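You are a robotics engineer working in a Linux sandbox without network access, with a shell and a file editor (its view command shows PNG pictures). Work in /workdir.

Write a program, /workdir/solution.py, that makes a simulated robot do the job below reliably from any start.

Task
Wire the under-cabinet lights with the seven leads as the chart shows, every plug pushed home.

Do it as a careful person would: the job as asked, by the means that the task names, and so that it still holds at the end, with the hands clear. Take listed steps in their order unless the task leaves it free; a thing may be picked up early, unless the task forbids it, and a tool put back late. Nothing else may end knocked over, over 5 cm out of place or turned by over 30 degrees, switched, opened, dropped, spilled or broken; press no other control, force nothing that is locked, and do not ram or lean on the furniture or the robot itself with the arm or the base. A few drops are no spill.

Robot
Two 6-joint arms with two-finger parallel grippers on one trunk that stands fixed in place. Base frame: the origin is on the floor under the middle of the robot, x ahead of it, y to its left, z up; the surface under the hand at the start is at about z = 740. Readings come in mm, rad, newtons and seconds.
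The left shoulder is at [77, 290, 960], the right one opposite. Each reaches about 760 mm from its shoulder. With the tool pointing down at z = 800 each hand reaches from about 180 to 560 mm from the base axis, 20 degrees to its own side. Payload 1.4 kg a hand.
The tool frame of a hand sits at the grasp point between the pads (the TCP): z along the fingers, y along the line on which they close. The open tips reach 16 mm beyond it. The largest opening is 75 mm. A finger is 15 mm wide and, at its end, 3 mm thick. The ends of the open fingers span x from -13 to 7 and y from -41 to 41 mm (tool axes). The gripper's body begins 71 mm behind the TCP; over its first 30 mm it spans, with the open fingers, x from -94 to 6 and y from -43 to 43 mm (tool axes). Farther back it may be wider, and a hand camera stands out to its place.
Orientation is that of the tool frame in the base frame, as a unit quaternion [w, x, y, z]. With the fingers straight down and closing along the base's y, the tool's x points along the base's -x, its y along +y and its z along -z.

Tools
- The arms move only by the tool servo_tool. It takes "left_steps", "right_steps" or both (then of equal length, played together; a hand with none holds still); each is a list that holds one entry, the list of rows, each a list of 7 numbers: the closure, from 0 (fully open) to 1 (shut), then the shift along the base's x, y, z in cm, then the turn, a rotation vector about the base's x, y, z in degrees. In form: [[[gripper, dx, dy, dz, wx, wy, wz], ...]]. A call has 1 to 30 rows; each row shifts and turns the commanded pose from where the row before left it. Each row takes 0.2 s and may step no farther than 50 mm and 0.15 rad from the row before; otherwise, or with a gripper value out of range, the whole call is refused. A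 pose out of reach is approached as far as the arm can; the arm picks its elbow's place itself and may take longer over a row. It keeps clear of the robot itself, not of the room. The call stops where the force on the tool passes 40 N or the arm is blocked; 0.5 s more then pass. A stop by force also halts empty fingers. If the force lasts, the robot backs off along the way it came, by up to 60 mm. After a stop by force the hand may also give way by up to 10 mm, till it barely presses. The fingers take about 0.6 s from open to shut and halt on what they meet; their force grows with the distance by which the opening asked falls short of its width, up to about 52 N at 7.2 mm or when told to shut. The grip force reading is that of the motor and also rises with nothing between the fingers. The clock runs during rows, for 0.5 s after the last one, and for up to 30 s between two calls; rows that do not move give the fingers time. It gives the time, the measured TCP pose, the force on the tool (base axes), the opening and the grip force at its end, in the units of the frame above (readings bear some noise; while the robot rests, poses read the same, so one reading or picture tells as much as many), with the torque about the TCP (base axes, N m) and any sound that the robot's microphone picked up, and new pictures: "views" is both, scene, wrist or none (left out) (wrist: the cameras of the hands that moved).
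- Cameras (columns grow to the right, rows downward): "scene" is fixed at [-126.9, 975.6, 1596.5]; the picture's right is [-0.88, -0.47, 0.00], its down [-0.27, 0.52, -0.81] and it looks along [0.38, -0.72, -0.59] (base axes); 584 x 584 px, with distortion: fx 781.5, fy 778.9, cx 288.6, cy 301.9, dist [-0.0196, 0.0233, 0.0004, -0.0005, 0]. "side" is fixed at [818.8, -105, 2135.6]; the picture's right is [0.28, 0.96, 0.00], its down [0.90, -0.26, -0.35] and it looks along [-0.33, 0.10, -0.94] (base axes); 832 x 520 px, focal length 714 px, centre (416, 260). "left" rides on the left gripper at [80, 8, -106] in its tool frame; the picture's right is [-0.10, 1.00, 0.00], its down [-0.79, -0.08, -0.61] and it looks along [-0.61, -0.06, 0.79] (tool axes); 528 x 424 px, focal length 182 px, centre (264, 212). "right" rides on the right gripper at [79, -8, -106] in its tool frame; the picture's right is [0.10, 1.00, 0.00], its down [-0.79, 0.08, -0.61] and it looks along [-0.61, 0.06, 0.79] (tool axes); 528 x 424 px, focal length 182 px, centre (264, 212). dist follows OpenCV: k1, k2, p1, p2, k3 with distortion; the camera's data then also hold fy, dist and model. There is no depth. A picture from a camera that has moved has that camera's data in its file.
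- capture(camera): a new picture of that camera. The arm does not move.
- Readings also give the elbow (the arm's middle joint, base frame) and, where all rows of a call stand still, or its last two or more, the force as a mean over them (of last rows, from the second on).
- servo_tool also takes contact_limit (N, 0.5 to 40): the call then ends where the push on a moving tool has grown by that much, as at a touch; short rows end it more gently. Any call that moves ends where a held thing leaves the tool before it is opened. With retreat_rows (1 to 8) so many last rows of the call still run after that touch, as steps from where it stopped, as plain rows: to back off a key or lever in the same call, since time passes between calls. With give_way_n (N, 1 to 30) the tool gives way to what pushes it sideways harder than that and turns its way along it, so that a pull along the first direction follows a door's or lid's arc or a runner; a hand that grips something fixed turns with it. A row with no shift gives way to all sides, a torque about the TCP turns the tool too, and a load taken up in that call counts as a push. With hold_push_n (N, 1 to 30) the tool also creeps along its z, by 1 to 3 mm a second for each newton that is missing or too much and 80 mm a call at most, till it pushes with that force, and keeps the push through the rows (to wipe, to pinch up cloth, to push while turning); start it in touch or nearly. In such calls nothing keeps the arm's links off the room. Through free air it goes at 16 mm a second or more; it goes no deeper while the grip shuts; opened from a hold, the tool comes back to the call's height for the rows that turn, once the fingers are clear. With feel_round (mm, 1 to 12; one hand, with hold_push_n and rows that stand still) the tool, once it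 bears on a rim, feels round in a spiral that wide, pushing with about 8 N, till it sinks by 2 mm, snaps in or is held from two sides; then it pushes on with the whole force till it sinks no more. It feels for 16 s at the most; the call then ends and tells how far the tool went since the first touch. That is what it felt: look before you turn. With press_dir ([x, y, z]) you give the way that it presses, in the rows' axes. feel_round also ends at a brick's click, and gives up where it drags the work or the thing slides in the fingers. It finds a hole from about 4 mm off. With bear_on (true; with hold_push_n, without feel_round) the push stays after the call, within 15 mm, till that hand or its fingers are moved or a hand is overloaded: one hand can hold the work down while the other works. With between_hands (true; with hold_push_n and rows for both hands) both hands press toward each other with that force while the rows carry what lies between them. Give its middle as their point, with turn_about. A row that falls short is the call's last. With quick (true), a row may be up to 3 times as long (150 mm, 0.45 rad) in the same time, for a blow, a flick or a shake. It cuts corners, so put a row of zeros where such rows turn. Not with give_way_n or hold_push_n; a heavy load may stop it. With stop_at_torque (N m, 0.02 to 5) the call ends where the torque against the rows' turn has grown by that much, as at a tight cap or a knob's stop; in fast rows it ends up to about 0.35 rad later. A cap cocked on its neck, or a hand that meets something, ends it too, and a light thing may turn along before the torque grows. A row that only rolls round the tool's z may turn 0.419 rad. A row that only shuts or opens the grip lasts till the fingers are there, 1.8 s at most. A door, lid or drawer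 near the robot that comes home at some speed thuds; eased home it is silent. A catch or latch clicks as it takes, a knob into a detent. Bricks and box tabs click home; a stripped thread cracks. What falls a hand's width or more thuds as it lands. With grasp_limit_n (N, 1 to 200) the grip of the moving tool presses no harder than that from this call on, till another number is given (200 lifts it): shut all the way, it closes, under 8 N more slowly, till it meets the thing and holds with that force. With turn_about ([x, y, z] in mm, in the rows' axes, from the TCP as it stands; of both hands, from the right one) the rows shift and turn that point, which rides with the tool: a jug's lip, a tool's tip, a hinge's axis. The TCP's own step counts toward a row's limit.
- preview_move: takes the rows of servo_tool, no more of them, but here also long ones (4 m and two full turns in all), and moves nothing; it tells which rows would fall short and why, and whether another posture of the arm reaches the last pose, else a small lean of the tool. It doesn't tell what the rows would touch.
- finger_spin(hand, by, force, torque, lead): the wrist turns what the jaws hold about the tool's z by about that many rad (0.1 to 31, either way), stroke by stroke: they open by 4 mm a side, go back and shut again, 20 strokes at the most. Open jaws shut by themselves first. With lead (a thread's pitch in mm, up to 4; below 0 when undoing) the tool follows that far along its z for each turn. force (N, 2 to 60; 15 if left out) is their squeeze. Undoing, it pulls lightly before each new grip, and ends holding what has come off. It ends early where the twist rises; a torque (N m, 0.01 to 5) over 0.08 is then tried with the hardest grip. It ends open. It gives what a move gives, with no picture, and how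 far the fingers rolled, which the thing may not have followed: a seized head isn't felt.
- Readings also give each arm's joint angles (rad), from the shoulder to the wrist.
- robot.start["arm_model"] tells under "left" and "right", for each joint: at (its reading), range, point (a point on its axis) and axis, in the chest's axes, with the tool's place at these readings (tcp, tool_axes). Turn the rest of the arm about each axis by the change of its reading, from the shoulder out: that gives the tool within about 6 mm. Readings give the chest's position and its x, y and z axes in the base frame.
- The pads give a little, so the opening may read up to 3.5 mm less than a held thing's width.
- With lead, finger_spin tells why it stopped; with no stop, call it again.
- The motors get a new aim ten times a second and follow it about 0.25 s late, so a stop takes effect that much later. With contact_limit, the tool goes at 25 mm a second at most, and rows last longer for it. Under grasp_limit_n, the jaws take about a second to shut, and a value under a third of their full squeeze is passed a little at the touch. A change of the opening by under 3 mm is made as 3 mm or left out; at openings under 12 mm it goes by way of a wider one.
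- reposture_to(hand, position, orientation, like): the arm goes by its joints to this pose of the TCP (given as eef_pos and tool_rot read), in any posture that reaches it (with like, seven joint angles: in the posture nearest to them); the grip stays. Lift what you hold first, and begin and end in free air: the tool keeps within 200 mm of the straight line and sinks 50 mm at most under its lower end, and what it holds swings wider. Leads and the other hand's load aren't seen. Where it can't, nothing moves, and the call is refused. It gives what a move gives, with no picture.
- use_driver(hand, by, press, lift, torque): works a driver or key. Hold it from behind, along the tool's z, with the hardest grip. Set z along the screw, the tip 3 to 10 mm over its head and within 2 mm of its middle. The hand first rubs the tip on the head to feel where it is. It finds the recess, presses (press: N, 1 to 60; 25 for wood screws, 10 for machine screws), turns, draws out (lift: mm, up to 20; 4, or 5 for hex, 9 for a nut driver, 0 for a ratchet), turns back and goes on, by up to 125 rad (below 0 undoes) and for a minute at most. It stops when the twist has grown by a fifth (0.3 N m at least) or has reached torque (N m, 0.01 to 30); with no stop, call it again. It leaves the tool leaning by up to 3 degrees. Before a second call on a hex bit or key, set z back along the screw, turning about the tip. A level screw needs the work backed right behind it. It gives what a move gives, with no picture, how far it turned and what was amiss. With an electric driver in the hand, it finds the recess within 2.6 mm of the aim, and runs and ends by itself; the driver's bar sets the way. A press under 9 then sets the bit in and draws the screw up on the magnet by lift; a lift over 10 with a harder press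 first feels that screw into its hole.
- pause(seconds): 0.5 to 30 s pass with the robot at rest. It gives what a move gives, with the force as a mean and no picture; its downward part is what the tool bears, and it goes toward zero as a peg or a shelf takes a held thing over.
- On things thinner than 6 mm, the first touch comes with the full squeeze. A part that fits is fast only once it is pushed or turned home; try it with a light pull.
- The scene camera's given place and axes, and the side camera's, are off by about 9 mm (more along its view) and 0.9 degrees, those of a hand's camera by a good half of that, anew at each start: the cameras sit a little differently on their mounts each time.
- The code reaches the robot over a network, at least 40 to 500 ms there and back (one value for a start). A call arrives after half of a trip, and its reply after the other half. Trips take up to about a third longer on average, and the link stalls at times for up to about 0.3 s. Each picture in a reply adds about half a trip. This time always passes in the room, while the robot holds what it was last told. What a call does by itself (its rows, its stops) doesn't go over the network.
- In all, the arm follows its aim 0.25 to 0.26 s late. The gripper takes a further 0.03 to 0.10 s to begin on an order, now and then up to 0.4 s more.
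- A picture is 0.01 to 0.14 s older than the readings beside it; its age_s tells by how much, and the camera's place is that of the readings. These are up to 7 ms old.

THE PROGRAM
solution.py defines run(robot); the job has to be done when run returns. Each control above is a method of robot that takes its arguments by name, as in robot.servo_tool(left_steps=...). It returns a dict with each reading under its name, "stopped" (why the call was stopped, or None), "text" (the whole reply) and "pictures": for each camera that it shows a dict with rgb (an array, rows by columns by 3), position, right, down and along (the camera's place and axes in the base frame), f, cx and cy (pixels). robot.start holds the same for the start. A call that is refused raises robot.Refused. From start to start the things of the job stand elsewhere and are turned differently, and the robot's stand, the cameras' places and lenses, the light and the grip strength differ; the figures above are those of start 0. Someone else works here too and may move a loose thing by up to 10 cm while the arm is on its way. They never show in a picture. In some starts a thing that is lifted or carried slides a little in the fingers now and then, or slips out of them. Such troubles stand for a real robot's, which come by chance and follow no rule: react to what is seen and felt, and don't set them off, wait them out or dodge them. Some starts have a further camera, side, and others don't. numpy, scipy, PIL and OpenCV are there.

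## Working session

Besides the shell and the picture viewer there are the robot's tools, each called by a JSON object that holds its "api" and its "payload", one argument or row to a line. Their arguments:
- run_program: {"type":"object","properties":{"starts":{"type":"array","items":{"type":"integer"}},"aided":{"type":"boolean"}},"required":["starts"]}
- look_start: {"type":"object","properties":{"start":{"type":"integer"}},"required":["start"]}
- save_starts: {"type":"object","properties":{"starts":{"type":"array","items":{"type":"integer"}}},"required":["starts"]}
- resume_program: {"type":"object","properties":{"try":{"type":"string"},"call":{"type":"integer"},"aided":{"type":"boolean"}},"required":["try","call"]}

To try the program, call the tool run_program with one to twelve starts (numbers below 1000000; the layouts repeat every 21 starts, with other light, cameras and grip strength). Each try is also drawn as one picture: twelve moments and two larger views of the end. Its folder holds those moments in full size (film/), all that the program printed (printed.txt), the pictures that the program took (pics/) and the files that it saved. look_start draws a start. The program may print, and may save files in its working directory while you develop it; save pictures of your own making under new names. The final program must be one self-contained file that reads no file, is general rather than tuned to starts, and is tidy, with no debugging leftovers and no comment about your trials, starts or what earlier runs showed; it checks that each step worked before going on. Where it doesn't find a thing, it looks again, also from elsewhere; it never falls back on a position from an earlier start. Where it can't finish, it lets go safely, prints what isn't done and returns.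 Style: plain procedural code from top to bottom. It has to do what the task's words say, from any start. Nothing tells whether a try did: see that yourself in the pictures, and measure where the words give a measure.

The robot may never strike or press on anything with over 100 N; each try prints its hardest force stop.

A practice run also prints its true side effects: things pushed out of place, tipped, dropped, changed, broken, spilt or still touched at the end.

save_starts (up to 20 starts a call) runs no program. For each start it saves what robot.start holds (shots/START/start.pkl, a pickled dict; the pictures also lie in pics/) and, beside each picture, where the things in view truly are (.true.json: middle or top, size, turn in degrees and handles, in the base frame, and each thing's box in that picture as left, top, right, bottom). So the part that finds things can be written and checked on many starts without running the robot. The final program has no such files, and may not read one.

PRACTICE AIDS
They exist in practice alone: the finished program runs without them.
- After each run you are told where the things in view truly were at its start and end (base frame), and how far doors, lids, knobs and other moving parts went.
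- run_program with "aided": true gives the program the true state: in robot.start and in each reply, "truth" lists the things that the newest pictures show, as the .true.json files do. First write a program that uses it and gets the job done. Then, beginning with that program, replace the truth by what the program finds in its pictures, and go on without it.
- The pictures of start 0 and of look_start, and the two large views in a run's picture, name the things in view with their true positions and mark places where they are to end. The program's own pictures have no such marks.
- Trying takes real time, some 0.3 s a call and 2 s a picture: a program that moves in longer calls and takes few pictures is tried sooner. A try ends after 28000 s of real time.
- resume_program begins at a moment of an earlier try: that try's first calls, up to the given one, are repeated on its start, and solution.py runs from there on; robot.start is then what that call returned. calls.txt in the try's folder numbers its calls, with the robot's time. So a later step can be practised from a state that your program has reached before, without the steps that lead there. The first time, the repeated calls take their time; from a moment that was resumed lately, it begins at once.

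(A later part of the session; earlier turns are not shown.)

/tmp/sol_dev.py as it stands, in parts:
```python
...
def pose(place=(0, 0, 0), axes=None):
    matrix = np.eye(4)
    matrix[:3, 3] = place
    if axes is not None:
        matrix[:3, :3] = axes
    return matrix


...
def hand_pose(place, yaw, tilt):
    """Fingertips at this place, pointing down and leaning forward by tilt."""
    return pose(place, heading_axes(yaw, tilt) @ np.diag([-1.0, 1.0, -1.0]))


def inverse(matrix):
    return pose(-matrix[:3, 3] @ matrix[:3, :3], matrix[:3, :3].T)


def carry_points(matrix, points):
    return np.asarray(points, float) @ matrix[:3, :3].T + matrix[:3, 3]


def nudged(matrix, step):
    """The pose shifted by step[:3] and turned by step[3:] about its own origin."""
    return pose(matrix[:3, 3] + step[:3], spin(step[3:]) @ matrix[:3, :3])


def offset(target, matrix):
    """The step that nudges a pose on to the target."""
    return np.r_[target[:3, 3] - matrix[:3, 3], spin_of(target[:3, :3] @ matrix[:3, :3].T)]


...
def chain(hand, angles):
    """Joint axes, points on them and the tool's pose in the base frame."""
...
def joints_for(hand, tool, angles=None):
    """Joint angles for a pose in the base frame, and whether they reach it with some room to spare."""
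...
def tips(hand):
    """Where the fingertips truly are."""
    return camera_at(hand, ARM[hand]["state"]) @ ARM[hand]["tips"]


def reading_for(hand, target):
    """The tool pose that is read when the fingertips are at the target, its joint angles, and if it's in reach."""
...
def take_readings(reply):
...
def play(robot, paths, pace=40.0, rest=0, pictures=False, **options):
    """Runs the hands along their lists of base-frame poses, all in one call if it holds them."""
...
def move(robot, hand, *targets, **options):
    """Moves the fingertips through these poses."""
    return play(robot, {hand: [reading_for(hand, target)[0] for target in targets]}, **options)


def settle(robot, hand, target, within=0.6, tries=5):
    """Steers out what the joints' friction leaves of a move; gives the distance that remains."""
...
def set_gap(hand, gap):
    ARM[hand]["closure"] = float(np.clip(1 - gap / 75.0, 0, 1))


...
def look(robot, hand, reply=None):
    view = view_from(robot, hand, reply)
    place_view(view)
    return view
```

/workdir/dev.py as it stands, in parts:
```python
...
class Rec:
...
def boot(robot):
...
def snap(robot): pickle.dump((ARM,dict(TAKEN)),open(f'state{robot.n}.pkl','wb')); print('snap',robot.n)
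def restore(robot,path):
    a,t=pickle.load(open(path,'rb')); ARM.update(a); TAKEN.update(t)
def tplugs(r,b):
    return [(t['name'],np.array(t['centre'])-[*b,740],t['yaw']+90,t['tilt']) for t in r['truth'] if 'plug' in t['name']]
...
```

View /workdir/v/a.png

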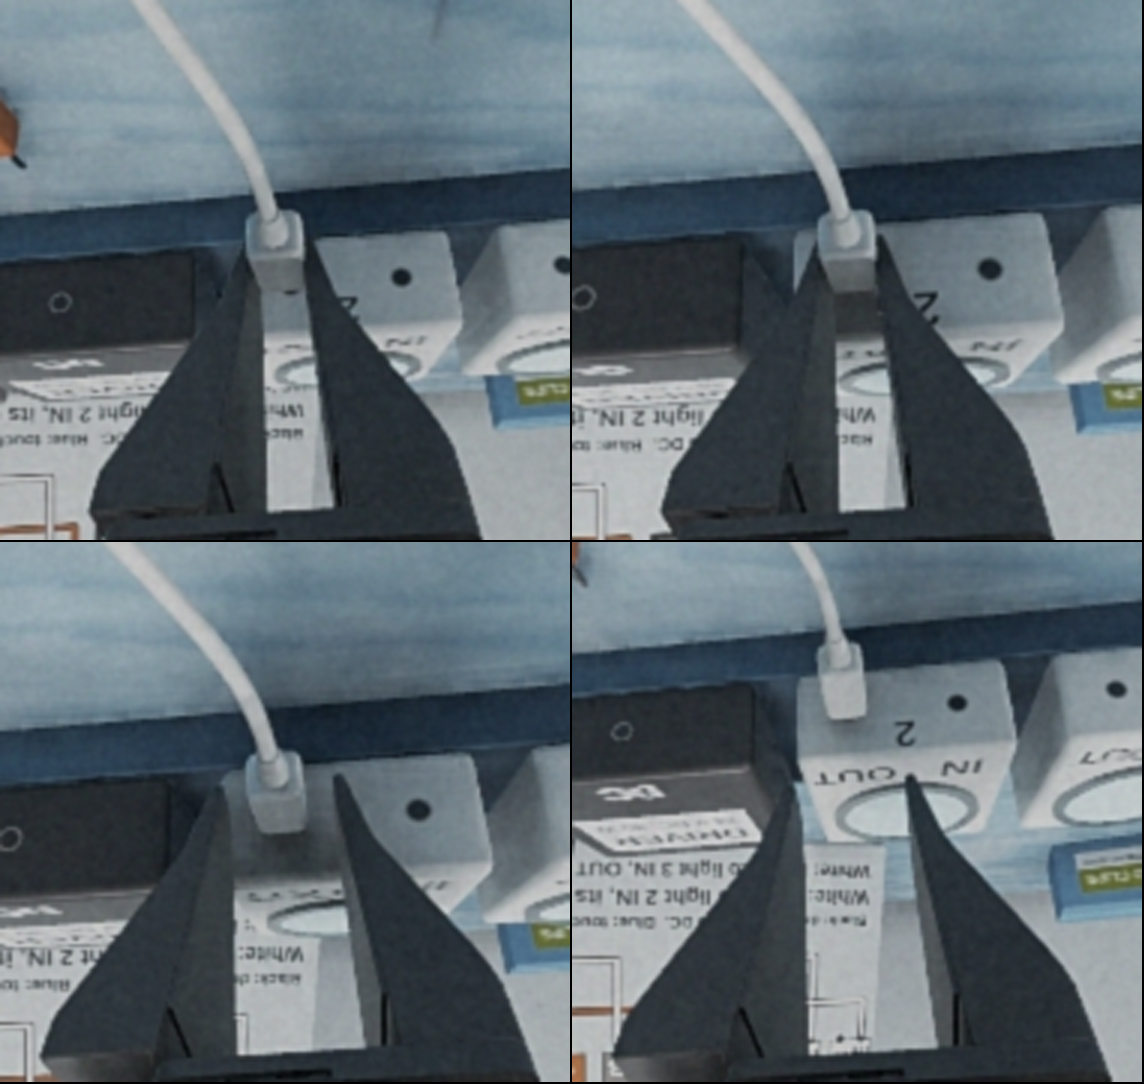

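View /workdir/runs/007_start11/film.png

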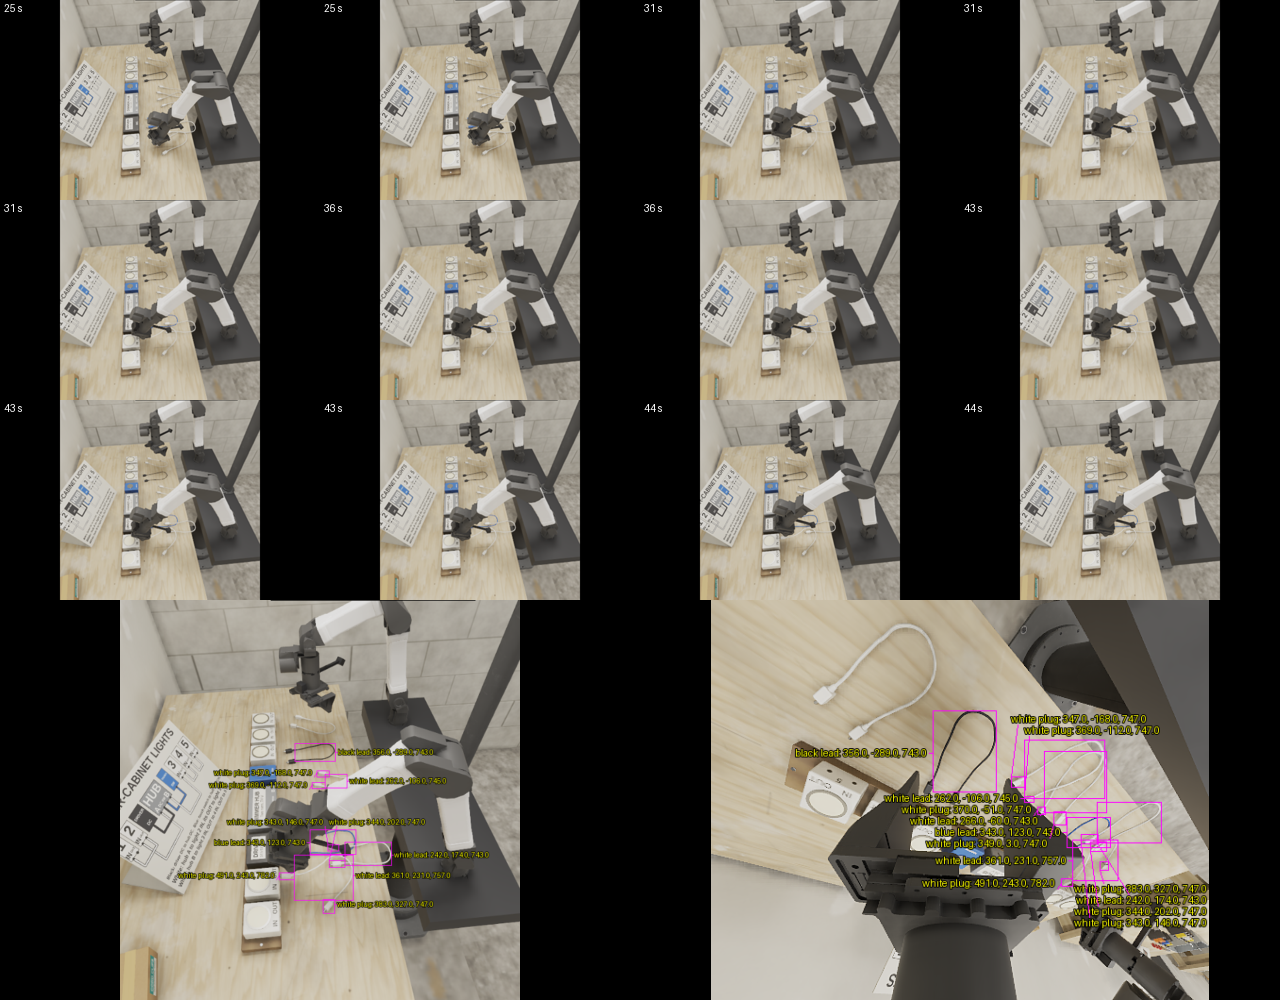

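```bash
cd /workdir
cat > solution.py <<'E'
import sys; sys.path.insert(0,'/workdir')
from dev import *
K=np.array([80,80,80,10,10,10.])
def run(robot):
    robot=Rec(robot); restore(robot,'/workdir/runs/004_start11/state18.pkl'); b=(511.3,5.0); h='left'; out=[]
    y=SOCKETS['2 OUT']
    def at(d,dy=0,dz=0): return hand_pose([d-23.3,y+dy,SOCKET_Z-4+dz],0,30)
    def st(tag):
        r=robot.last; p=offset(tips(h),at(0)); print(robot.n,tag,r['t'],p[:3],np.degrees(p[3:]),'aim',offset(ARM[h]['aim'],ARM[h]['tool'])[:3],'F',r[h+'_contact_force'],r[h+'_finger_gap'],(r['stopped'] or ''),[l for l in r['text'].split('\n') if not l.startswith(('left','right','chest','t:','stopped'))])
    r=move(robot,h,at(-25,0,10),pictures=True); out.append(look(robot,h,r))
    move(robot,h,at(-3,.8,.8)); settle(robot,h,at(-3,.8,.8),.8,3); st('front')
    for k in range(2):
        play(robot,{h:[nudged(ARM[h]['aim'],np.r_[4.,0,0,0,0,0])]},pace=2.5,rest=2); st('push')
    snap(robot)
    tool,q,ok=reading_for(h,at(1,.5,1)); ax,pt,t=chain(h,q); tip=carry_points(tool,[7.4,0,13.5])+[23,0,4]
    tau=np.cross(ax,tip-pt)[:,0]/1000
    def cmd(f): return chain(h,q+tau*f/K)[2]
    for f in (12,15,18,21,24,28):
        up=list(np.arange(3,f,3.5))+[f]
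        r=play(robot,{h:[cmd(g) for g in up+[f]+up[::-1][1:]]},rest=1,pictures=True); st(f'ff {f}'); print([p for p in tplugs(robot.last,b) if p[1][2]>20])
        if offset(tips(h),at(0))[0]>10.5: break
    r=play(robot,{h:[ARM[h]['tool']]},rest=2); st('rest')
    set_gap(h,30); play(robot,{h:[ARM[h]['aim']]},rest=4); st('open')
    ARM[h]['aim']=ARM[h]['tool']; move(robot,h,at(-20,0,50)); st('up'); out.append(look(robot,h)); print([p for p in tplugs(robot.last,b) if p[1][2]>20])
E
```

```text
(no output)
```

{"api": "resume_program", "payload": {
  "try": "004_start11",
  "call": 18,
  "aided": true
}}

```text
start 11: the program ran to its end; ended at 56 s after 15 calls; force stops 0; side effects: none; picture: runs/008_start11/film.png
truly, at the start (base frame, mm): white lead middle [303.0, 254.0, 743.0]; white plug middle [379.0, 325.0, 747.0], turned -64.0 degrees; white plug middle [406.0, 271.0, 747.0], turned -63.0 degrees; white lead middle [242.0, 177.0, 744.0]; white plug middle [345.0, 203.0, 747.0], turned -92.0 degrees; white plug middle [343.0, 146.0, 747.0], turned -92.0 degrees; blue lead middle [343.0, 123.0, 743.0]; blue plug middle [448.0, 157.0, 747.0], turned -88.0 degrees; blue plug middle [450.0, 97.0, 747.0], turned -88.0 degrees; white lead middle [266.0, -60.0, 743.0]; white plug middle [349.0, 3.0, 747.0], turned -68.0 degrees; white plug middle [370.0, -51.0, 747.0], turned -71.0 degrees; white lead middle [262.0, -106.0, 745.0]; white plug middle [369.0, -112.0, 747.0], turned -108.0 degrees; white plug middle [347.0, -168.0, 747.0], turned -110.0 degrees; black lead middle [356.0, -289.0, 743.0]
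truly, at the end (base frame, mm): white lead middle [368.0, 229.0, 757.0]; white plug middle [385.0, 330.0, 747.0], turned -38.0 degrees; white plug middle [496.0, 243.0, 782.0], turned -89.0 degrees; white lead middle [242.0, 174.0, 743.0]; white plug middle [344.0, 202.0, 747.0], turned -88.0 degrees; white plug middle [343.0, 146.0, 747.0], turned -92.0 degrees; blue lead middle [343.0, 123.0, 743.0]; blue plug middle [448.0, 157.0, 747.0], turned -88.0 degrees; blue plug middle [450.0, 97.0, 747.0], turned -88.0 degrees; white lead middle [266.0, -60.0, 743.0]; white plug middle [349.0, 3.0, 747.0], turned -68.0 degrees; white plug middle [370.0, -51.0, 747.0], turned -71.0 degrees; white lead middle [262.0, -106.0, 745.0]; white plug middle [369.0, -112.0, 747.0], turned -108.0 degrees; white plug middle [347.0, -168.0, 747.0], turned -110.0 degrees; black lead middle [356.0, -289.0, 743.0]
3 front 29.6 [-2.64  0.52  0.73] [0.07 0.34 0.  ] aim [ 1.48  0.18 -0.15] F [-1.1, 0.1, -0.8] 13.1  []
4 push 31.0 [ 0.12 -0.38  1.02] [-0.11  0.48 -0.29] aim [ 2.68  0.98 -0.45] F [-1.3, 0.0, 1.7] 13.1  []
5 push 32.5 [ 0.35 -0.44  1.31] [-0.03  1.31 -0.28] aim [ 6.28  1.08 -0.65] F [-2.5, 0.3, 2.4] 13.1  []
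snap 5
6 ff 12 34.9 [ 3.88 -0.52  1.31] [-0.27 -0.59  0.04] aim [20.27 -0.2  13.66] F [-3.5, 0.6, -2.2] 13.1  []
[('white plug', array([-20.3, 238. ,  42. ]), 1.0, 90)]
7 ff 15 37.8 [ 4.61 -0.62  1.58] [-0.26 -0.83  0.05] aim [19.57 -0.1  13.36] F [-0.1, -0.1, -3.6] 13.1  []
[('white plug', array([-19.3, 238. ,  42. ]), 1.0, 91)]
8 ff 18 41.2 [ 5.17 -0.09  1.39] [-0.23 -1.18  0.06] aim [19.17 -0.5  13.56] F [0.1, -0.4, -0.8] 13.1  []
[('white plug', array([-19.3, 238. ,  42. ]), 1.0, 91)]
9 ff 21 44.9 [ 5.74 -0.51  0.95] [-0.46 -1.19 -0.  ] aim [18.57 -0.2  13.96] F [-3.4, -0.6, 0.9] 13.1  []
[('white plug', array([-19.3, 238. ,  42. ]), 1.0, 91)]
10 ff 24 48.6 [ 6.12 -0.4   1.12] [-0.35 -1.31  0.04] aim [18.17 -0.3  13.76] F [-1.9, -0.7, -0.8] 13.1  []
[('white plug', array([-18.3, 238. ,  42. ]), 1.0, 91)]
11 ff 28 51.3 [ 8.4  -1.25  1.2 ] [-0.8  -1.43  0.04] aim [0. 0. 0.] F [-1.0, 0.5, -4.0] 13.1 stopped in row 10 (left hand): the arm was blocked (hand on something outside); the commanded pose is now the measured one ['heard: snap', 'stops so far: 1']
[('white plug', array([-15.3, 238. ,  42. ]), 1.0, 91)]
12 rest 52.6 [ 8.71 -0.57  0.68] [-0.61 -1.54  0.21] aim [-0.3 -0.7  0.5] F [-0.5, 0.1, 1.4] 13.1  ['stops so far: 1']
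13 open 54.4 [8.34 1.11 0.74] [-0.31 -1.52  0.4 ] aim [ 0.1 -2.3  0.5] F [-1.8, -1.3, 2.0] 29.8  ['stops so far: 1']
14 up 55.5 [-9.57 -1.72 54.9 ] [-0.58 -2.63  0.51] aim [-9.84  1.59 -5.2 ] F [1.4, 0.3, 0.5] 30.1  ['stops so far: 1']
[('white plug', array([-15.3, 238. ,  42. ]), 1.0, 91)]
```

```bash
cd /workdir
cat > solution.py <<'E'
import sys; sys.path.insert(0,'/workdir')
from dev import *
K=np.array([80,80,80,10,10,10.])
def run(robot):
    robot=Rec(robot); restore(robot,'/workdir/runs/008_start11/state5.pkl'); b=(511.3,5.0); h='left'; out=[]
    take_readings(robot.start); ARM[h]['aim']=ARM[h]['tool']
    y=SOCKETS['2 OUT']
    def at(d,dy=0,dz=0): return hand_pose([d-23.3,y+dy,SOCKET_Z-4+dz],0,30)
    def st(tag):
        r=robot.last; p=offset(tips(h),at(0)); print(robot.n,tag,r['t'],p[:3],np.degrees(p[3:]),'F',r[h+'_contact_force'],r[h+'_finger_gap'],(r['stopped'] or '')[:75],[l for l in r['text'].split('\n') if not l.startswith(('left','right','chest','t:','stop'))])
    q=joints_for(h,ARM[h]['tool'])[0]; ax,pt,t=chain(h,q); tip=carry_points(t,[7.4,0,13.5])+[23,0,4]
    tau=np.cross(ax,tip-pt)[:,0]/1000
    def cmd(f): return chain(h,q+tau*f/K)[2]
    def go(fs,**k):
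        rows=[]
        for g in fs:
            s=offset(cmd(g),ARM[h]['aim']); rows.append([1,*s[:3]/10,*np.degrees(s[3:])]); ARM[h]['aim']=cmd(g)
        r=robot.servo_tool(left_steps=[np.array(rows).tolist()],**k); take_readings(r)
        if r['stopped']: ARM[h]['aim']=ARM[h]['tool']
        st(str(fs))
        if r['stopped']: play(robot,{h:[cmd(0)]})
    go([4,8,12,16,20,24,28,24,20,16,12,8,4,0])
    go([4,8,12,16,20,24,28,32,28,24,20,16,12,8,4,0])
    go([4,8,12,16,20,24,28,32,36,32,28,24,20,16,12,8,4,0])
    go([4,8,12,16,20,20,20,20,20,20,20,20,16,12,8,4,0])
    go([4,8,12,16,20,18,20,18,20,18,20,18,20,18,16,12,8,4,0])
    go([4,8,12,14,14,14,14,14,14,14,14,14,14,14,14,14,12,8,4,0])
    go([4,8,12,16,20])
    go([12,24,32,32,24,12,0],quick=True)
    go([12,24,36,36,24,12,0],quick=True)
    go([12,24,36,44,44,36,24,12,0],quick=True)
    print(robot.last.keys())
E
```

```text
(no output)
```

{"api": "resume_program", "payload": {
  "try": "008_start11",
  "call": 30
}}

```text
start 11: the program ran to its end; ended at 85 s after 18 calls; force stops 3, the hardest at 50 N; side effects: uc white0 lead b is still touched; picture: runs/009_start11/film.png
truly, at the start (base frame, mm): white lead middle [303.0, 254.0, 743.0]; white plug middle [379.0, 325.0, 747.0], turned -64.0 degrees; white plug middle [406.0, 271.0, 747.0], turned -63.0 degrees; white lead middle [242.0, 177.0, 744.0]; white plug middle [345.0, 203.0, 747.0], turned -92.0 degrees; white plug middle [343.0, 146.0, 747.0], turned -92.0 degrees; blue lead middle [343.0, 123.0, 743.0]; blue plug middle [448.0, 157.0, 747.0], turned -88.0 degrees; blue plug middle [450.0, 97.0, 747.0], turned -88.0 degrees; white lead middle [266.0, -60.0, 743.0]; white plug middle [349.0, 3.0, 747.0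], turned -68.0 degrees; white plug middle [370.0, -51.0, 747.0], turned -71.0 degrees; white lead middle [262.0, -106.0, 745.0]; white plug middle [369.0, -112.0, 747.0], turned -108.0 degrees; white plug middle [347.0, -168.0, 747.0], turned -110.0 degrees; black lead middle [356.0, -289.0, 743.0]
truly, at the end (base frame, mm): white lead middle [368.0, 229.0, 760.0]; white plug middle [385.0, 331.0, 747.0], turned -36.0 degrees; white plug middle [494.0, 243.0, 784.0], turned -89.0 degrees; white lead middle [242.0, 174.0, 743.0]; white plug middle [344.0, 202.0, 747.0], turned -88.0 degrees; white plug middle [343.0, 146.0, 747.0], turned -92.0 degrees; blue lead middle [343.0, 123.0, 743.0]; blue plug middle [448.0, 157.0, 747.0], turned -88.0 degrees; blue plug middle [450.0, 97.0, 747.0], turned -88.0 degrees; white lead middle [266.0, -60.0, 743.0]; white plug middle [349.0, 3.0, 747.0], turned -68.0 degrees; white plug middle [370.0, -51.0, 747.0], turned -71.0 degrees; white lead middle [262.0, -106.0, 745.0]; white plug middle [369.0, -112.0, 747.0], turned -108.0 degrees; white plug middle [347.0, -168.0, 747.0], turned -110.0 degrees; black lead middle [356.0, -289.0, 743.0]
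1 [4, 8, 12, 16, 20, 24, 28, 24, 20, 16, 12, 8, 4, 0] 54.7 [ 7.88 -1.28  0.91] [-0.85 -1.07  0.14] F [-2.3, 1.2, -3.6] 13.1 stopped in row 8 (left hand): the force on the tool passed its limit at 40  []
3 [4, 8, 12, 16, 20, 24, 28, 32, 28, 24, 20, 16, 12, 8, 4, 0] 57.8 [ 8.48 -1.6   1.25] [-1.29 -1.22  0.51] F [-2.6, 0.2, -1.8] 13.1 stopped in row 9 (left hand): the arm was blocked (hand on something outsid []
5 [4, 8, 12, 16, 20, 24, 28, 32, 36, 32, 28, 24, 20, 16, 12, 8, 4, 0] 60.9 [ 8.29 -1.05  0.96] [-1.28 -1.22  0.4 ] F [-1.3, -0.5, -1.5] 13.1 stopped in row 8 (left hand): the arm was blocked (hand on something outsid []
7 [4, 8, 12, 16, 20, 20, 20, 20, 20, 20, 20, 20, 16, 12, 8, 4, 0] 64.5 [ 7.76 -1.5   0.61] [-0.77 -1.33  0.28] F [1.0, -0.9, -3.4] 13.1 stopped in row 11 (left hand): the arm was blocked (hand on something outsi []
9 [4, 8, 12, 16, 20, 18, 20, 18, 20, 18, 20, 18, 20, 18, 16, 12, 8, 4, 0] 69.8 [ 8.91 -1.26  0.64] [-0.93 -1.91  0.13] F [-0.4, -0.6, 3.4] 13.1  []
10 [4, 8, 12, 14, 14, 14, 14, 14, 14, 14, 14, 14, 14, 14, 14, 14, 12, 8, 4, 0] 74.5 [ 8.83 -0.99  0.42] [-1.   -1.79  0.35] F [-1.6, -0.3, 3.6] 13.1  []
11 [4, 8, 12, 16, 20] 76.6 [ 7.85 -1.38  0.46] [-1.07 -1.44  0.09] F [0.9, 0.0, -3.3] 13.1 stopped in row 5 (left hand): the arm was blocked (hand on something outsid []
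13 [12, 24, 32, 32, 24, 12, 0] 79.0 [ 8.34 -1.93  1.45] [-1.28 -1.11  0.39] F [-3.7, 1.7, -2.6] 13.1 stopped in row 5 (left hand): the arm was blocked (hand on something outsid []
15 [12, 24, 36, 36, 24, 12, 0] 81.4 [ 8.27 -1.73  1.06] [-1.11 -0.97  0.67] F [-4.5, 1.0, -3.0] 13.1 stopped in row 5 (left hand): the force on the tool passed its limit at 48  []
17 [12, 24, 36, 44, 44, 36, 24, 12, 0] 83.8 [10.08 -1.49  5.86] [-2.12 -4.13  0.94] F [1.1, -0.7, -8.1] 13.1 stopped in row 5 (left hand): the force on the tool passed its limit at 50  []
dict_keys(['stopped', 'text', 't', 'left_eef_pos', 'left_tool_rot', 'left_contact_force', 'left_ft_torque', 'left_finger_gap', 'left_grip_force', 'left_joint angles', 'left_elbow', 'right_eef_pos', 'right_tool_rot', 'right_contact_force', 'right_ft_torque', 'right_finger_gap', 'right_grip_force', 'right_joint angles', 'right_elbow', "left joints allow a turn about the tool's z of", 'chest position', 'chest axes', 'stops so far', 'pictures'])
```

```bash
cd /workdir
cat > t4.py <<'E'
from dev import *
restore(None,'/workdir/runs/004_start11/state18.pkl')
for h in HANDS:
    ARM[h]['errors']=ERROR_MEAN.copy(); ARM[h]['errors'][:3]=[0,0,-740]; ARM[h]['errors'][4]=0; ARM[h]['rest']=(np.eye(4),np.zeros(6))
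h='left'
def ok(T): return joints_for(h,pose([0,0,740])@T@inverse(pose([7.4,0,13.5])))[1]
print('socket reach: min y for tips x, tilt')
for x in (495,530,565):
    for tilt in (30,35,40,45):
        ys=[y for y in range(-250,620,10) if ok(hand_pose([x,y,37],0,tilt))]; print(x,tilt,ys[0],ys[-1],len(ys)==(ys[-1]-ys[0])//10+1,end=' | ')
    print()
print('grasp yaw range')
for tilt in (0,20,35):
  print('tilt',tilt)
  for x in (260,330,400,470,530):
    print(x,end=': ')
    for y in (-120,-60,0,100,200,300,400,500):
        a=[w for w in range(-180,180,10) if ok(hand_pose([x,y,3],w,tilt))]
        print('%11s'%(f'{a[0]}..{a[-1]}'+('' if len(a)==(a[-1]-a[0])//10+1 else '*') if a else '-'),end=' ')
    print()
E
time python3 t4.py
```

```text
socket reach: min y for tips x, tilt
495 30 -90 610 True | 495 35 -110 610 True | 495 40 -130 610 True | 495 45 -140 610 True | 
530 30 -50 610 True | 530 35 -80 610 True | 530 40 -100 610 True | 530 45 -120 610 True | 
565 30 -10 610 True | 565 35 -40 610 True | 565 40 -70 610 True | 565 45 -90 610 True | 
grasp yaw range
tilt 0
260:    -180..50    -180..60    -170..60    -170..80   -150..100   -120..120   -100..150    -80..170 
330:   -170..60*    -170..60    -170..70    -160..80   -140..100   -120..120   -100..140    -80..160 
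400:   -170..60*   -160..70*    -160..80    -150..90   -130..100   -120..120   -100..130    -90..150 
470:           -  -160..-160   -150..80*    -140..90   -130..100   -120..120   -100..130    -90..140 
530:           -           -           -   -140..90*  -130..100*   -120..120  -100..130*   -90..140* 
tilt 20
260:    -170..40    -170..50    -160..50    -150..60    -130..80   -110..110    -80..130    -60..150 
330:    -170..50    -160..50    -160..60    -140..70    -130..90   -110..110    -90..130    -70..140 
400:    -120..20    -150..60    -150..70    -140..80    -120..90   -110..110    -90..120    -80..140 
470:           -    -100..20    -140..70    -130..80    -120..90   -110..110    -90..120    -80..130 
530:           -           -      -70..0    -130..80   -120..100   -110..110   -100..120    -80..130 
tilt 35
260:    -160..40    -160..40    -150..40    -140..50    -120..70    -90..90*    -70..120    -50..140 
330:    -150..40    -150..50    -150..50    -130..60    -120..70     -90..90    -70..120    -60..130 
400:    -130..20    -140..50    -140..60    -130..70    -110..80   -100..100    -80..110    -70..130 
470:     -100..0    -110..30    -130..50    -130..70    -110..90   -100..100    -90..110    -70..130 
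530:    -50..-30     -80..10    -100..30    -110..70    -110..90   -100..100    -90..110    -70..110 
real	0m18.759s
user	0m18.854s
sys	0m0.047s
```

```bash
cd /workdir
cat > solution.py <<'E'
import sys; sys.path.insert(0,'/workdir')
from dev import *
def viewpoint(hand,place):
    for tilt in range(-25,40,10):
        T=hand_pose([0,0,0],0,tilt); T[:3,3]=place-(T@inverse(ARM[hand]['tips']))[:3,3]
        tool,q,ok=reading_for(hand,T)
        if ok and T[2,3]>75: return tool,tilt
    return None,None
def run(robot):
    robot=Rec(robot); t0=time.time(); boot(robot); snap(robot); V=[]; truth={}
    y0=ARM['left']['errors'][1]
    for k,(x,y) in enumerate([(-110,440),(-220,375),(-110,310),(-220,245),(-110,180),(-220,115),(-110,50),(-220,-15)]):
        P={}
        for h,kk in (('left',y),('right',425-y)):
            tool,tilt=viewpoint(h,np.array([x if h=='left' else -330-x,y0+SIDE[h]*kk,215.])); print(tilt,end=' ')
            if tool is not None: P[h]=[tool]
        r=play(robot,P,rest=1,pictures=True)
        for h in P:
            v=look(robot,h,r); v['image']=r['pictures'][h]['rgb']; v['truth']=r.get('truth'); V.append(v); print(v['matched'][0],end='; ')
    print(r['t'],time.time()-t0)
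    pickle.dump((V,ARM),open('views.pkl','wb'))
E
```

```text
(no output)
```

{"api": "run_program", "payload": {
  "starts": [0,1,2,4,5,6,8,10],
  "aided": true
}}

```text
start 0: the program ran to its end; ended at 31 s after 13 calls; force stops 0; side effects: none; picture: runs/010_start0/film.png
truly, at the start (base frame, mm): white lead middle [345.0, 400.0, 743.0]; white plug middle [448.0, 386.0, 747.0], turned -115.0 degrees; white plug middle [423.0, 331.0, 747.0], turned -115.0 degrees; white lead middle [290.0, 206.0, 743.0]; white plug middle [383.0, 259.0, 747.0], turned -77.0 degrees; white plug middle [396.0, 200.0, 747.0], turned -77.0 degrees; blue lead middle [327.0, 79.0, 745.0]; blue plug middle [416.0, 145.0, 747.0], turned -68.0 degrees; blue plug middle [437.0, 90.0, 748.0], turned -70.0 degrees; white lead middle [340.0, 64.0, 766.0]; white plug middle [437.0, 22.0, 747.0], turned -15.0 degrees; white plug middle [363.0, -28.0, 750.0], turned -76.0 degrees; white lead middle [313.0, -108.0, 743.0]; white plug middle [418.0, -124.0, 747.0], turned -116.0 degrees; white plug middle [392.0, -178.0, 747.0], turned -115.0 degrees; black lead middle [285.0, -267.0, 743.0]
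truly, at the end (base frame, mm): white lead middle [345.0, 400.0, 743.0]; white plug middle [448.0, 386.0, 747.0], turned -115.0 degrees; white plug middle [423.0, 331.0, 747.0], turned -115.0 degrees; white lead middle [290.0, 206.0, 743.0]; white plug middle [383.0, 259.0, 747.0], turned -77.0 degrees; white plug middle [396.0, 200.0, 747.0], turned -77.0 degrees; blue lead middle [327.0, 79.0, 745.0]; blue plug middle [416.0, 145.0, 747.0], turned -68.0 degrees; blue plug middle [437.0, 90.0, 748.0], turned -70.0 degrees; white lead middle [340.0, 64.0, 766.0]; white plug middle [437.0, 22.0, 747.0], turned -15.0 degrees; white plug middle [363.0, -28.0, 750.0], turned -76.0 degrees; white lead middle [313.0, -108.0, 743.0]; white plug middle [418.0, -124.0, 747.0], turned -116.0 degrees; white plug middle [392.0, -178.0, 747.0], turned -115.0 degrees; black lead middle [285.0, -267.0, 743.0]
left [(171, 169), (90, 108), (100, 92), (170, 166), (88, 102)] True [-486.29  -55.84 -741.04]
right [(157, 166), (88, 99), (94, 91), (138, 147), (70, 76)] True [-473.08  -51.78 -748.8 ]
snap 5
-5 -25 89; 57; -5 5 72; 20; -5 -25 99; 8; -5 -15 94; 103; -5 -25 137; 39; -5 -25 135; 61; 15 -25 153; 31; -5 -15 131; 76; 30.7 34.02627658843994

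start 1: the program ran to its end; ended at 30 s after 13 calls; force stops 0; side effects: none; picture: runs/010_start1/film.png
truly, at the start (base frame, mm): white lead middle [305.0, 324.0, 743.0]; white plug middle [407.0, 348.0, 747.0], turned -93.0 degrees; white plug middle [403.0, 288.0, 747.0], turned -93.0 degrees; white lead middle [282.0, 95.0, 743.0]; white plug middle [375.0, 146.0, 747.0], turned -78.0 degrees; white plug middle [387.0, 87.0, 747.0], turned -78.0 degrees; blue lead middle [405.0, 94.0, 745.0]; blue plug middle [515.0, 110.0, 747.0], turned -101.0 degrees; blue plug middle [504.0, 50.0, 747.0], turned -101.0 degrees; white lead middle [391.0, 9.0, 743.0]; white plug middle [494.0, -8.0, 747.0], turned -116.0 degrees; white plug middle [468.0, -62.0, 747.0], turned -116.0 degrees; white lead middle [397.0, -192.0, 743.0]; white plug middle [500.0, -171.0, 747.0], turned -95.0 degrees; white plug middle [495.0, -230.0, 747.0], turned -95.0 degrees; black lead middle [275.0, -215.0, 742.0]
truly, at the end (base frame, mm): white lead middle [305.0, 324.0, 743.0]; white plug middle [407.0, 348.0, 747.0], turned -93.0 degrees; white plug middle [403.0, 288.0, 747.0], turned -93.0 degrees; white lead middle [282.0, 95.0, 743.0]; white plug middle [375.0, 146.0, 747.0], turned -78.0 degrees; white plug middle [387.0, 87.0, 747.0], turned -78.0 degrees; blue lead middle [405.0, 94.0, 745.0]; blue plug middle [515.0, 110.0, 747.0], turned -101.0 degrees; blue plug middle [504.0, 50.0, 747.0], turned -101.0 degrees; white lead middle [391.0, 9.0, 743.0]; white plug middle [494.0, -8.0, 747.0], turned -116.0 degrees; white plug middle [468.0, -62.0, 747.0], turned -116.0 degrees; white lead middle [397.0, -192.0, 743.0]; white plug middle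 [500.0, -171.0, 747.0], turned -95.0 degrees; white plug middle [495.0, -230.0, 747.0], turned -95.0 degrees; black lead middle [275.0, -215.0, 742.0]
left [(151, 179), (102, 108), (85, 86), (151, 152), (52, 57)] True [-561.63   -7.35 -741.13]
right [(166, 179), (89, 97), (98, 100), (138, 148), (81, 87)] True [-548.15   -7.26 -745.85]
snap 5
15 15 95; 180; -25 35 31; 127; 5 -15 111; 121; -25 15 36; 162; 15 -15 148; 92; -15 5 109; 134; 35 -15 123; 49; 15 15 205; 110; 30.3 32.61159610748291

start 2: the program ran to its end; ended at 30 s after 13 calls; force stops 0; side effects: none; picture: runs/010_start2/film.png
truly, at the start (base frame, mm): white lead middle [393.0, 239.0, 743.0]; white plug middle [494.0, 264.0, 747.0], turned -93.0 degrees; white plug middle [491.0, 204.0, 747.0], turned -93.0 degrees; white lead middle [404.0, 53.0, 743.0]; white plug middle [495.0, 109.0, 747.0], turned -77.0 degrees; white plug middle [510.0, 51.0, 747.0], turned -76.0 degrees; blue lead middle [360.0, -31.0, 743.0]; blue plug middle [470.0, -30.0, 747.0], turned -102.0 degrees; blue plug middle [458.0, -62.0, 747.0], turned -94.0 degrees; white lead middle [396.0, -151.0, 743.0]; white plug middle [500.0, -148.0, 747.0], turned -105.0 degrees; white plug middle [485.0, -206.0, 747.0], turned -105.0 degrees; white lead middle [307.0, -175.0, 744.0]; white plug middle [416.0, -169.0, 747.0], turned -100.0 degrees; white plug middle [396.0, -223.0, 747.0], turned -101.0 degrees; black lead middle [323.0, -410.0, 743.0]
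truly, at the end (base frame, mm): white lead middle [393.0, 239.0, 743.0]; white plug middle [494.0, 264.0, 747.0], turned -93.0 degrees; white plug middle [491.0, 204.0, 747.0], turned -93.0 degrees; white lead middle [404.0, 53.0, 743.0]; white plug middle [495.0, 109.0, 747.0], turned -77.0 degrees; white plug middle [510.0, 51.0, 747.0], turned -76.0 degrees; blue lead middle [360.0, -31.0, 743.0]; blue plug middle [470.0, -30.0, 747.0], turned -102.0 degrees; blue plug middle [458.0, -62.0, 747.0], turned -94.0 degrees; white lead middle [396.0, -151.0, 743.0]; white plug middle [500.0, -148.0, 747.0], turned -105.0 degrees; white plug middle [485.0, -206.0, 747.0], turned -105.0 degrees; white lead middle [307.0, -175.0, 744.0]; white plug middle [416.0, -169.0, 747.0], turned -100.0 degrees; white plug middle [396.0, -223.0, 747.0], turned -101.0 degrees; black lead middle [323.0, -410.0, 743.0]
left [(129, 156), (83, 92), (73, 75), (121, 128), (51, 56)] True [-545.78   95.94 -740.77]
right [(31, 176), (103, 116), (95, 97), (128, 129), (104, 104)] True [-555.42   96.46 -744.08]
snap 5
15 15 66; 146; -5 35 71; 128; 5 -15 101; 98; -5 15 76; 149; 15 -25 127; 61; -5 15 102; 161; 35 -25 112; 48; 5 15 171; 132; 29.6 32.33373951911926

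start 4: the program ran to its end; ended at 38 s after 13 calls; force stops 0; side effects: none; picture: runs/010_start4/film.png
truly, at the start (base frame, mm): white lead middle [258.0, 333.0, 743.0]; white plug middle [361.0, 352.0, 747.0], turned -96.0 degrees; white plug middle [354.0, 292.0, 747.0], turned -96.0 degrees; white lead middle [355.0, 242.0, 743.0]; white plug middle [463.0, 235.0, 747.0], turned -114.0 degrees; white plug middle [439.0, 180.0, 747.0], turned -113.0 degrees; blue lead middle [279.0, 31.0, 743.0]; blue plug middle [374.0, 86.0, 747.0], turned -76.0 degrees; blue plug middle [388.0, 28.0, 747.0], turned -76.0 degrees; white lead middle [341.0, -77.0, 743.0]; white plug middle [437.0, -42.0, 747.0], turned -83.0 degrees; white plug middle [444.0, -102.0, 747.0], turned -83.0 degrees; white lead middle [251.0, -173.0, 743.0]; white plug middle [342.0, -122.0, 747.0], turned -77.0 degrees; white plug middle [357.0, -179.0, 747.0], turned -81.0 degrees; black lead middle [315.0, -179.0, 746.0]
truly, at the end (base frame, mm): white lead middle [258.0, 333.0, 743.0]; white plug middle [361.0, 352.0, 747.0], turned -96.0 degrees; white plug middle [354.0, 292.0, 747.0], turned -96.0 degrees; white lead middle [355.0, 242.0, 743.0]; white plug middle [463.0, 235.0, 747.0], turned -114.0 degrees; white plug middle [439.0, 180.0, 747.0], turned -113.0 degrees; blue lead middle [279.0, 31.0, 743.0]; blue plug middle [374.0, 86.0, 747.0], turned -76.0 degrees; blue plug middle [388.0, 28.0, 747.0], turned -76.0 degrees; white lead middle [341.0, -77.0, 743.0]; white plug middle [437.0, -42.0, 747.0], turned -83.0 degrees; white plug middle [444.0, -102.0, 747.0], turned -83.0 degrees; white lead middle [251.0, -173.0, 743.0]; white plug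 middle [342.0, -122.0, 747.0], turned -77.0 degrees; white plug middle [357.0, -179.0, 747.0], turned -81.0 degrees; black lead middle [315.0, -179.0, 746.0]
left [(171, 192), (122, 130), (95, 94), (163, 174), (70, 74)] True [-500.21   -3.79 -743.74]
right [(177, 189), (81, 95), (98, 97), (160, 167), (92, 104)] True [-491.07    1.75 -744.08]
snap 5
-5 -15 79; 97; -25 15 25; 155; -15 -15 61; 99; -25 -15 38; 114; -5 -15 127; 88; -25 -15 63; 93; 15 -15 157; 43; -15 -15 94; 68; 37.2 34.62416076660156

start 5: the program ran to its end; ended at 28 s after 13 calls; force stops 0; side effects: none; picture: runs/010_start5/film.png
truly, at the start (base frame, mm): white lead middle [298.0, 297.0, 743.0]; white plug middle [402.0, 286.0, 747.0], turned -113.0 degrees; white plug middle [379.0, 231.0, 747.0], turned -113.0 degrees; white lead middle [352.0, 158.0, 743.0]; white plug middle [458.0, 151.0, 747.0], turned -110.0 degrees; white plug middle [437.0, 95.0, 747.0], turned -110.0 degrees; blue lead middle [368.0, 10.0, 743.0]; blue plug middle [477.0, 24.0, 747.0], turned -99.0 degrees; blue plug middle [468.0, -35.0, 747.0], turned -99.0 degrees; white lead middle [380.0, -97.0, 743.0]; white plug middle [483.0, -77.0, 747.0], turned -96.0 degrees; white plug middle [477.0, -137.0, 747.0], turned -96.0 degrees; white lead middle [300.0, -172.0, 743.0]; white plug middle [386.0, -110.0, 747.0], turned -70.0 degrees; white plug middle [406.0, -166.0, 747.0], turned -71.0 degrees; black lead middle [288.0, -334.0, 743.0]
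truly, at the end (base frame, mm): white lead middle [298.0, 297.0, 743.0]; white plug middle [402.0, 286.0, 747.0], turned -113.0 degrees; white plug middle [379.0, 231.0, 747.0], turned -113.0 degrees; white lead middle [352.0, 158.0, 743.0]; white plug middle [458.0, 151.0, 747.0], turned -110.0 degrees; white plug middle [437.0, 95.0, 747.0], turned -110.0 degrees; blue lead middle [368.0, 10.0, 743.0]; blue plug middle [477.0, 24.0, 747.0], turned -99.0 degrees; blue plug middle [468.0, -35.0, 747.0], turned -99.0 degrees; white lead middle [380.0, -97.0, 743.0]; white plug middle [483.0, -77.0, 747.0], turned -96.0 degrees; white plug middle [477.0, -137.0, 747.0], turned -96.0 degrees; white lead middle [300.0, -172.0, 743.0]; white plug middle [386.0, -110.0, 747.0], turned -70.0 degrees; white plug middle [406.0, -166.0, 747.0], turned -71.0 degrees; black lead middle [288.0, -334.0, 743.0]
left [(132, 144), (82, 94), (71, 71), (148, 149), (62, 71)] True [-550.35   43.6  -741.42]
right [(165, 170), (107, 115), (105, 105), (138, 138), (77, 92)] True [-548.55   44.6  -740.94]
snap 5
15 5 82; 132; -15 35 56; 137; 5 -5 108; 136; -15 15 50; 156; 15 -5 136; 124; -15 5 90; 141; 35 -5 118; 79; 5 15 170; 124; 27.6 29.38727903366089

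start 6: the program ran to its end; ended at 32 s after 13 calls; force stops 0; side effects: none; picture: runs/010_start6/film.png
truly, at the start (base frame, mm): white lead middle [301.0, 315.0, 743.0]; white plug middle [378.0, 385.0, 747.0], turned -64.0 degrees; white plug middle [404.0, 331.0, 747.0], turned -64.0 degrees; white lead middle [405.0, 204.0, 743.0]; white plug middle [478.0, 282.0, 747.0], turned -60.0 degrees; white plug middle [507.0, 229.0, 747.0], turned -60.0 degrees; blue lead middle [362.0, 141.0, 744.0]; blue plug middle [469.0, 170.0, 747.0], turned -91.0 degrees; blue plug middle [468.0, 109.0, 747.0], turned -93.0 degrees; white lead middle [413.0, 27.0, 744.0]; white plug middle [513.0, 53.0, 747.0], turned -91.0 degrees; white plug middle [512.0, -4.0, 747.0], turned -92.0 degrees; white lead middle [396.0, -25.0, 744.0]; white plug middle [500.0, -48.0, 747.0], turned -119.0 degrees; white plug middle [470.0, -100.0, 747.0], turned -120.0 degrees; black lead middle [384.0, -270.0, 743.0]
truly, at the end (base frame, mm): white lead middle [301.0, 315.0, 743.0]; white plug middle [378.0, 385.0, 747.0], turned -64.0 degrees; white plug middle [404.0, 331.0, 747.0], turned -64.0 degrees; white lead middle [405.0, 204.0, 743.0]; white plug middle [478.0, 282.0, 747.0], turned -60.0 degrees; white plug middle [507.0, 229.0, 747.0], turned -60.0 degrees; blue lead middle [362.0, 141.0, 744.0]; blue plug middle [469.0, 170.0, 747.0], turned -91.0 degrees; blue plug middle [468.0, 109.0, 747.0], turned -93.0 degrees; white lead middle [413.0, 27.0, 744.0]; white plug middle [513.0, 53.0, 747.0], turned -91.0 degrees; white plug middle [512.0, -4.0, 747.0], turned -92.0 degrees; white lead middle [396.0, -25.0, 744.0]; white plug middle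 [500.0, -48.0, 747.0], turned -119.0 degrees; white plug middle [470.0, -100.0, 747.0], turned -120.0 degrees; black lead middle [384.0, -270.0, 743.0]
left [(162, 174), (96, 102), (92, 88), (147, 149), (51, 58)] True [-540.01  -53.89 -742.29]
right [(158, 169), (93, 99), (98, 102), (134, 141), (63, 65)] True [-546.47  -51.93 -745.74]
snap 5
15 5 106; 163; -15 35 51; 132; 5 -15 119; 114; -15 15 70; 153; 15 -15 152; 77; -15 5 107; 124; 35 -15 134; 61; 5 15 161; 108; 32.0 33.841450929641724

start 8: the program ran to its end; ended at 35 s after 13 calls; force stops 0; side effects: none; picture: runs/010_start8/film.png
truly, at the start (base frame, mm): white lead middle [348.0, 241.0, 743.0]; white plug middle [451.0, 249.0, 747.0], turned -102.0 degrees; white plug middle [439.0, 190.0, 747.0], turned -102.0 degrees; white lead middle [285.0, -24.0, 743.0]; white plug middle [367.0, 43.0, 747.0], turned -67.0 degrees; white plug middle [390.0, -12.0, 747.0], turned -67.0 degrees; blue lead middle [368.0, 12.0, 745.0]; blue plug middle [473.0, -12.0, 747.0], turned -116.0 degrees; blue plug middle [446.0, -66.0, 747.0], turned -116.0 degrees; white lead middle [370.0, -125.0, 743.0]; white plug middle [474.0, -120.0, 747.0], turned -104.0 degrees; white plug middle [459.0, -178.0, 747.0], turned -104.0 degrees; white lead middle [321.0, -249.0, 743.0]; white plug middle [426.0, -232.0, 747.0], turned -98.0 degrees; white plug middle [417.0, -292.0, 747.0], turned -98.0 degrees; black lead middle [390.0, -437.0, 743.0]
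truly, at the end (base frame, mm): white lead middle [348.0, 241.0, 743.0]; white plug middle [451.0, 249.0, 747.0], turned -102.0 degrees; white plug middle [439.0, 190.0, 747.0], turned -102.0 degrees; white lead middle [285.0, -24.0, 743.0]; white plug middle [367.0, 43.0, 747.0], turned -67.0 degrees; white plug middle [390.0, -12.0, 747.0], turned -67.0 degrees; blue lead middle [368.0, 12.0, 745.0]; blue plug middle [473.0, -12.0, 747.0], turned -116.0 degrees; blue plug middle [446.0, -66.0, 747.0], turned -116.0 degrees; white lead middle [370.0, -125.0, 743.0]; white plug middle [474.0, -120.0, 747.0], turned -104.0 degrees; white plug middle [459.0, -178.0, 747.0], turned -104.0 degrees; white lead middle [321.0, -249.0, 743.0]; white plug middle [426.0, -232.0, 747.0], turned -98.0 degrees; white plug middle [417.0, -292.0, 747.0], turned -98.0 degrees; black lead middle [390.0, -437.0, 743.0]
left [(136, 140), (74, 78), (71, 69), (137, 140), (61, 62)] True [-542.01   85.54 -745.12]
right [(74, 171), (120, 124), (98, 103), (124, 128), (107, 110)] True [-567.66   97.   -740.48]
snap 5
5 15 71; 163; -25 None 33; 5 -15 99; 111; -25 25 19; 60; 15 -25 120; 76; -25 15 42; 162; 35 -15 119; 92; 5 25 170; 131; 34.4 33.50133156776428

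start 10: the program ran to its end; ended at 32 s after 13 calls; force stops 0; side effects: none; picture: runs/010_start10/film.png
truly, at the start (base frame, mm): white lead middle [315.0, 401.0, 743.0]; white plug middle [418.0, 384.0, 747.0], turned -116.0 degrees; white plug middle [391.0, 330.0, 747.0], turned -116.0 degrees; white lead middle [263.0, 252.0, 743.0]; white plug middle [366.0, 277.0, 747.0], turned -93.0 degrees; white plug middle [362.0, 217.0, 747.0], turned -93.0 degrees; blue lead middle [302.0, 176.0, 743.0]; blue plug middle [417.0, 168.0, 747.0], turned -124.0 degrees; blue plug middle [383.0, 118.0, 747.0], turned -124.0 degrees; white lead middle [279.0, -5.0, 743.0]; white plug middle [383.0, -1.0, 747.0], turned -105.0 degrees; white plug middle [368.0, -59.0, 747.0], turned -105.0 degrees; white lead middle [349.0, -83.0, 743.0]; white plug middle [457.0, -65.0, 747.0], turned -128.0 degrees; white plug middle [420.0, -112.0, 747.0], turned -128.0 degrees; black lead middle [259.0, -290.0, 743.0]
truly, at the end (base frame, mm): white lead middle [315.0, 401.0, 743.0]; white plug middle [418.0, 384.0, 747.0], turned -116.0 degrees; white plug middle [391.0, 330.0, 747.0], turned -116.0 degrees; white lead middle [263.0, 252.0, 743.0]; white plug middle [366.0, 277.0, 747.0], turned -93.0 degrees; white plug middle [362.0, 217.0, 747.0], turned -93.0 degrees; blue lead middle [302.0, 176.0, 743.0]; blue plug middle [417.0, 168.0, 747.0], turned -124.0 degrees; blue plug middle [383.0, 118.0, 747.0], turned -124.0 degrees; white lead middle [279.0, -5.0, 743.0]; white plug middle [383.0, -1.0, 747.0], turned -105.0 degrees; white plug middle [368.0, -59.0, 747.0], turned -105.0 degrees; white lead middle [349.0, -83.0, 743.0];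 white plug middle [457.0, -65.0, 747.0], turned -128.0 degrees; white plug middle [420.0, -112.0, 747.0], turned -128.0 degrees; black lead middle [259.0, -290.0, 743.0]
left [(179, 183), (108, 120), (105, 96), (164, 161), (86, 93)] True [-512.51  -53.69 -744.57]
right [(159, 177), (100, 115), (105, 99), (157, 158), (78, 84)] True [-491.97  -59.86 -744.97]
snap 5
-5 -15 93; 109; -25 15 19; 153; -5 -25 106; 66; -25 -15 55; 108; 5 -25 152; 48; -25 -15 72; 84; 25 -25 150; 42; -5 -15 131; 74; 32.1 31.881014347076416
```

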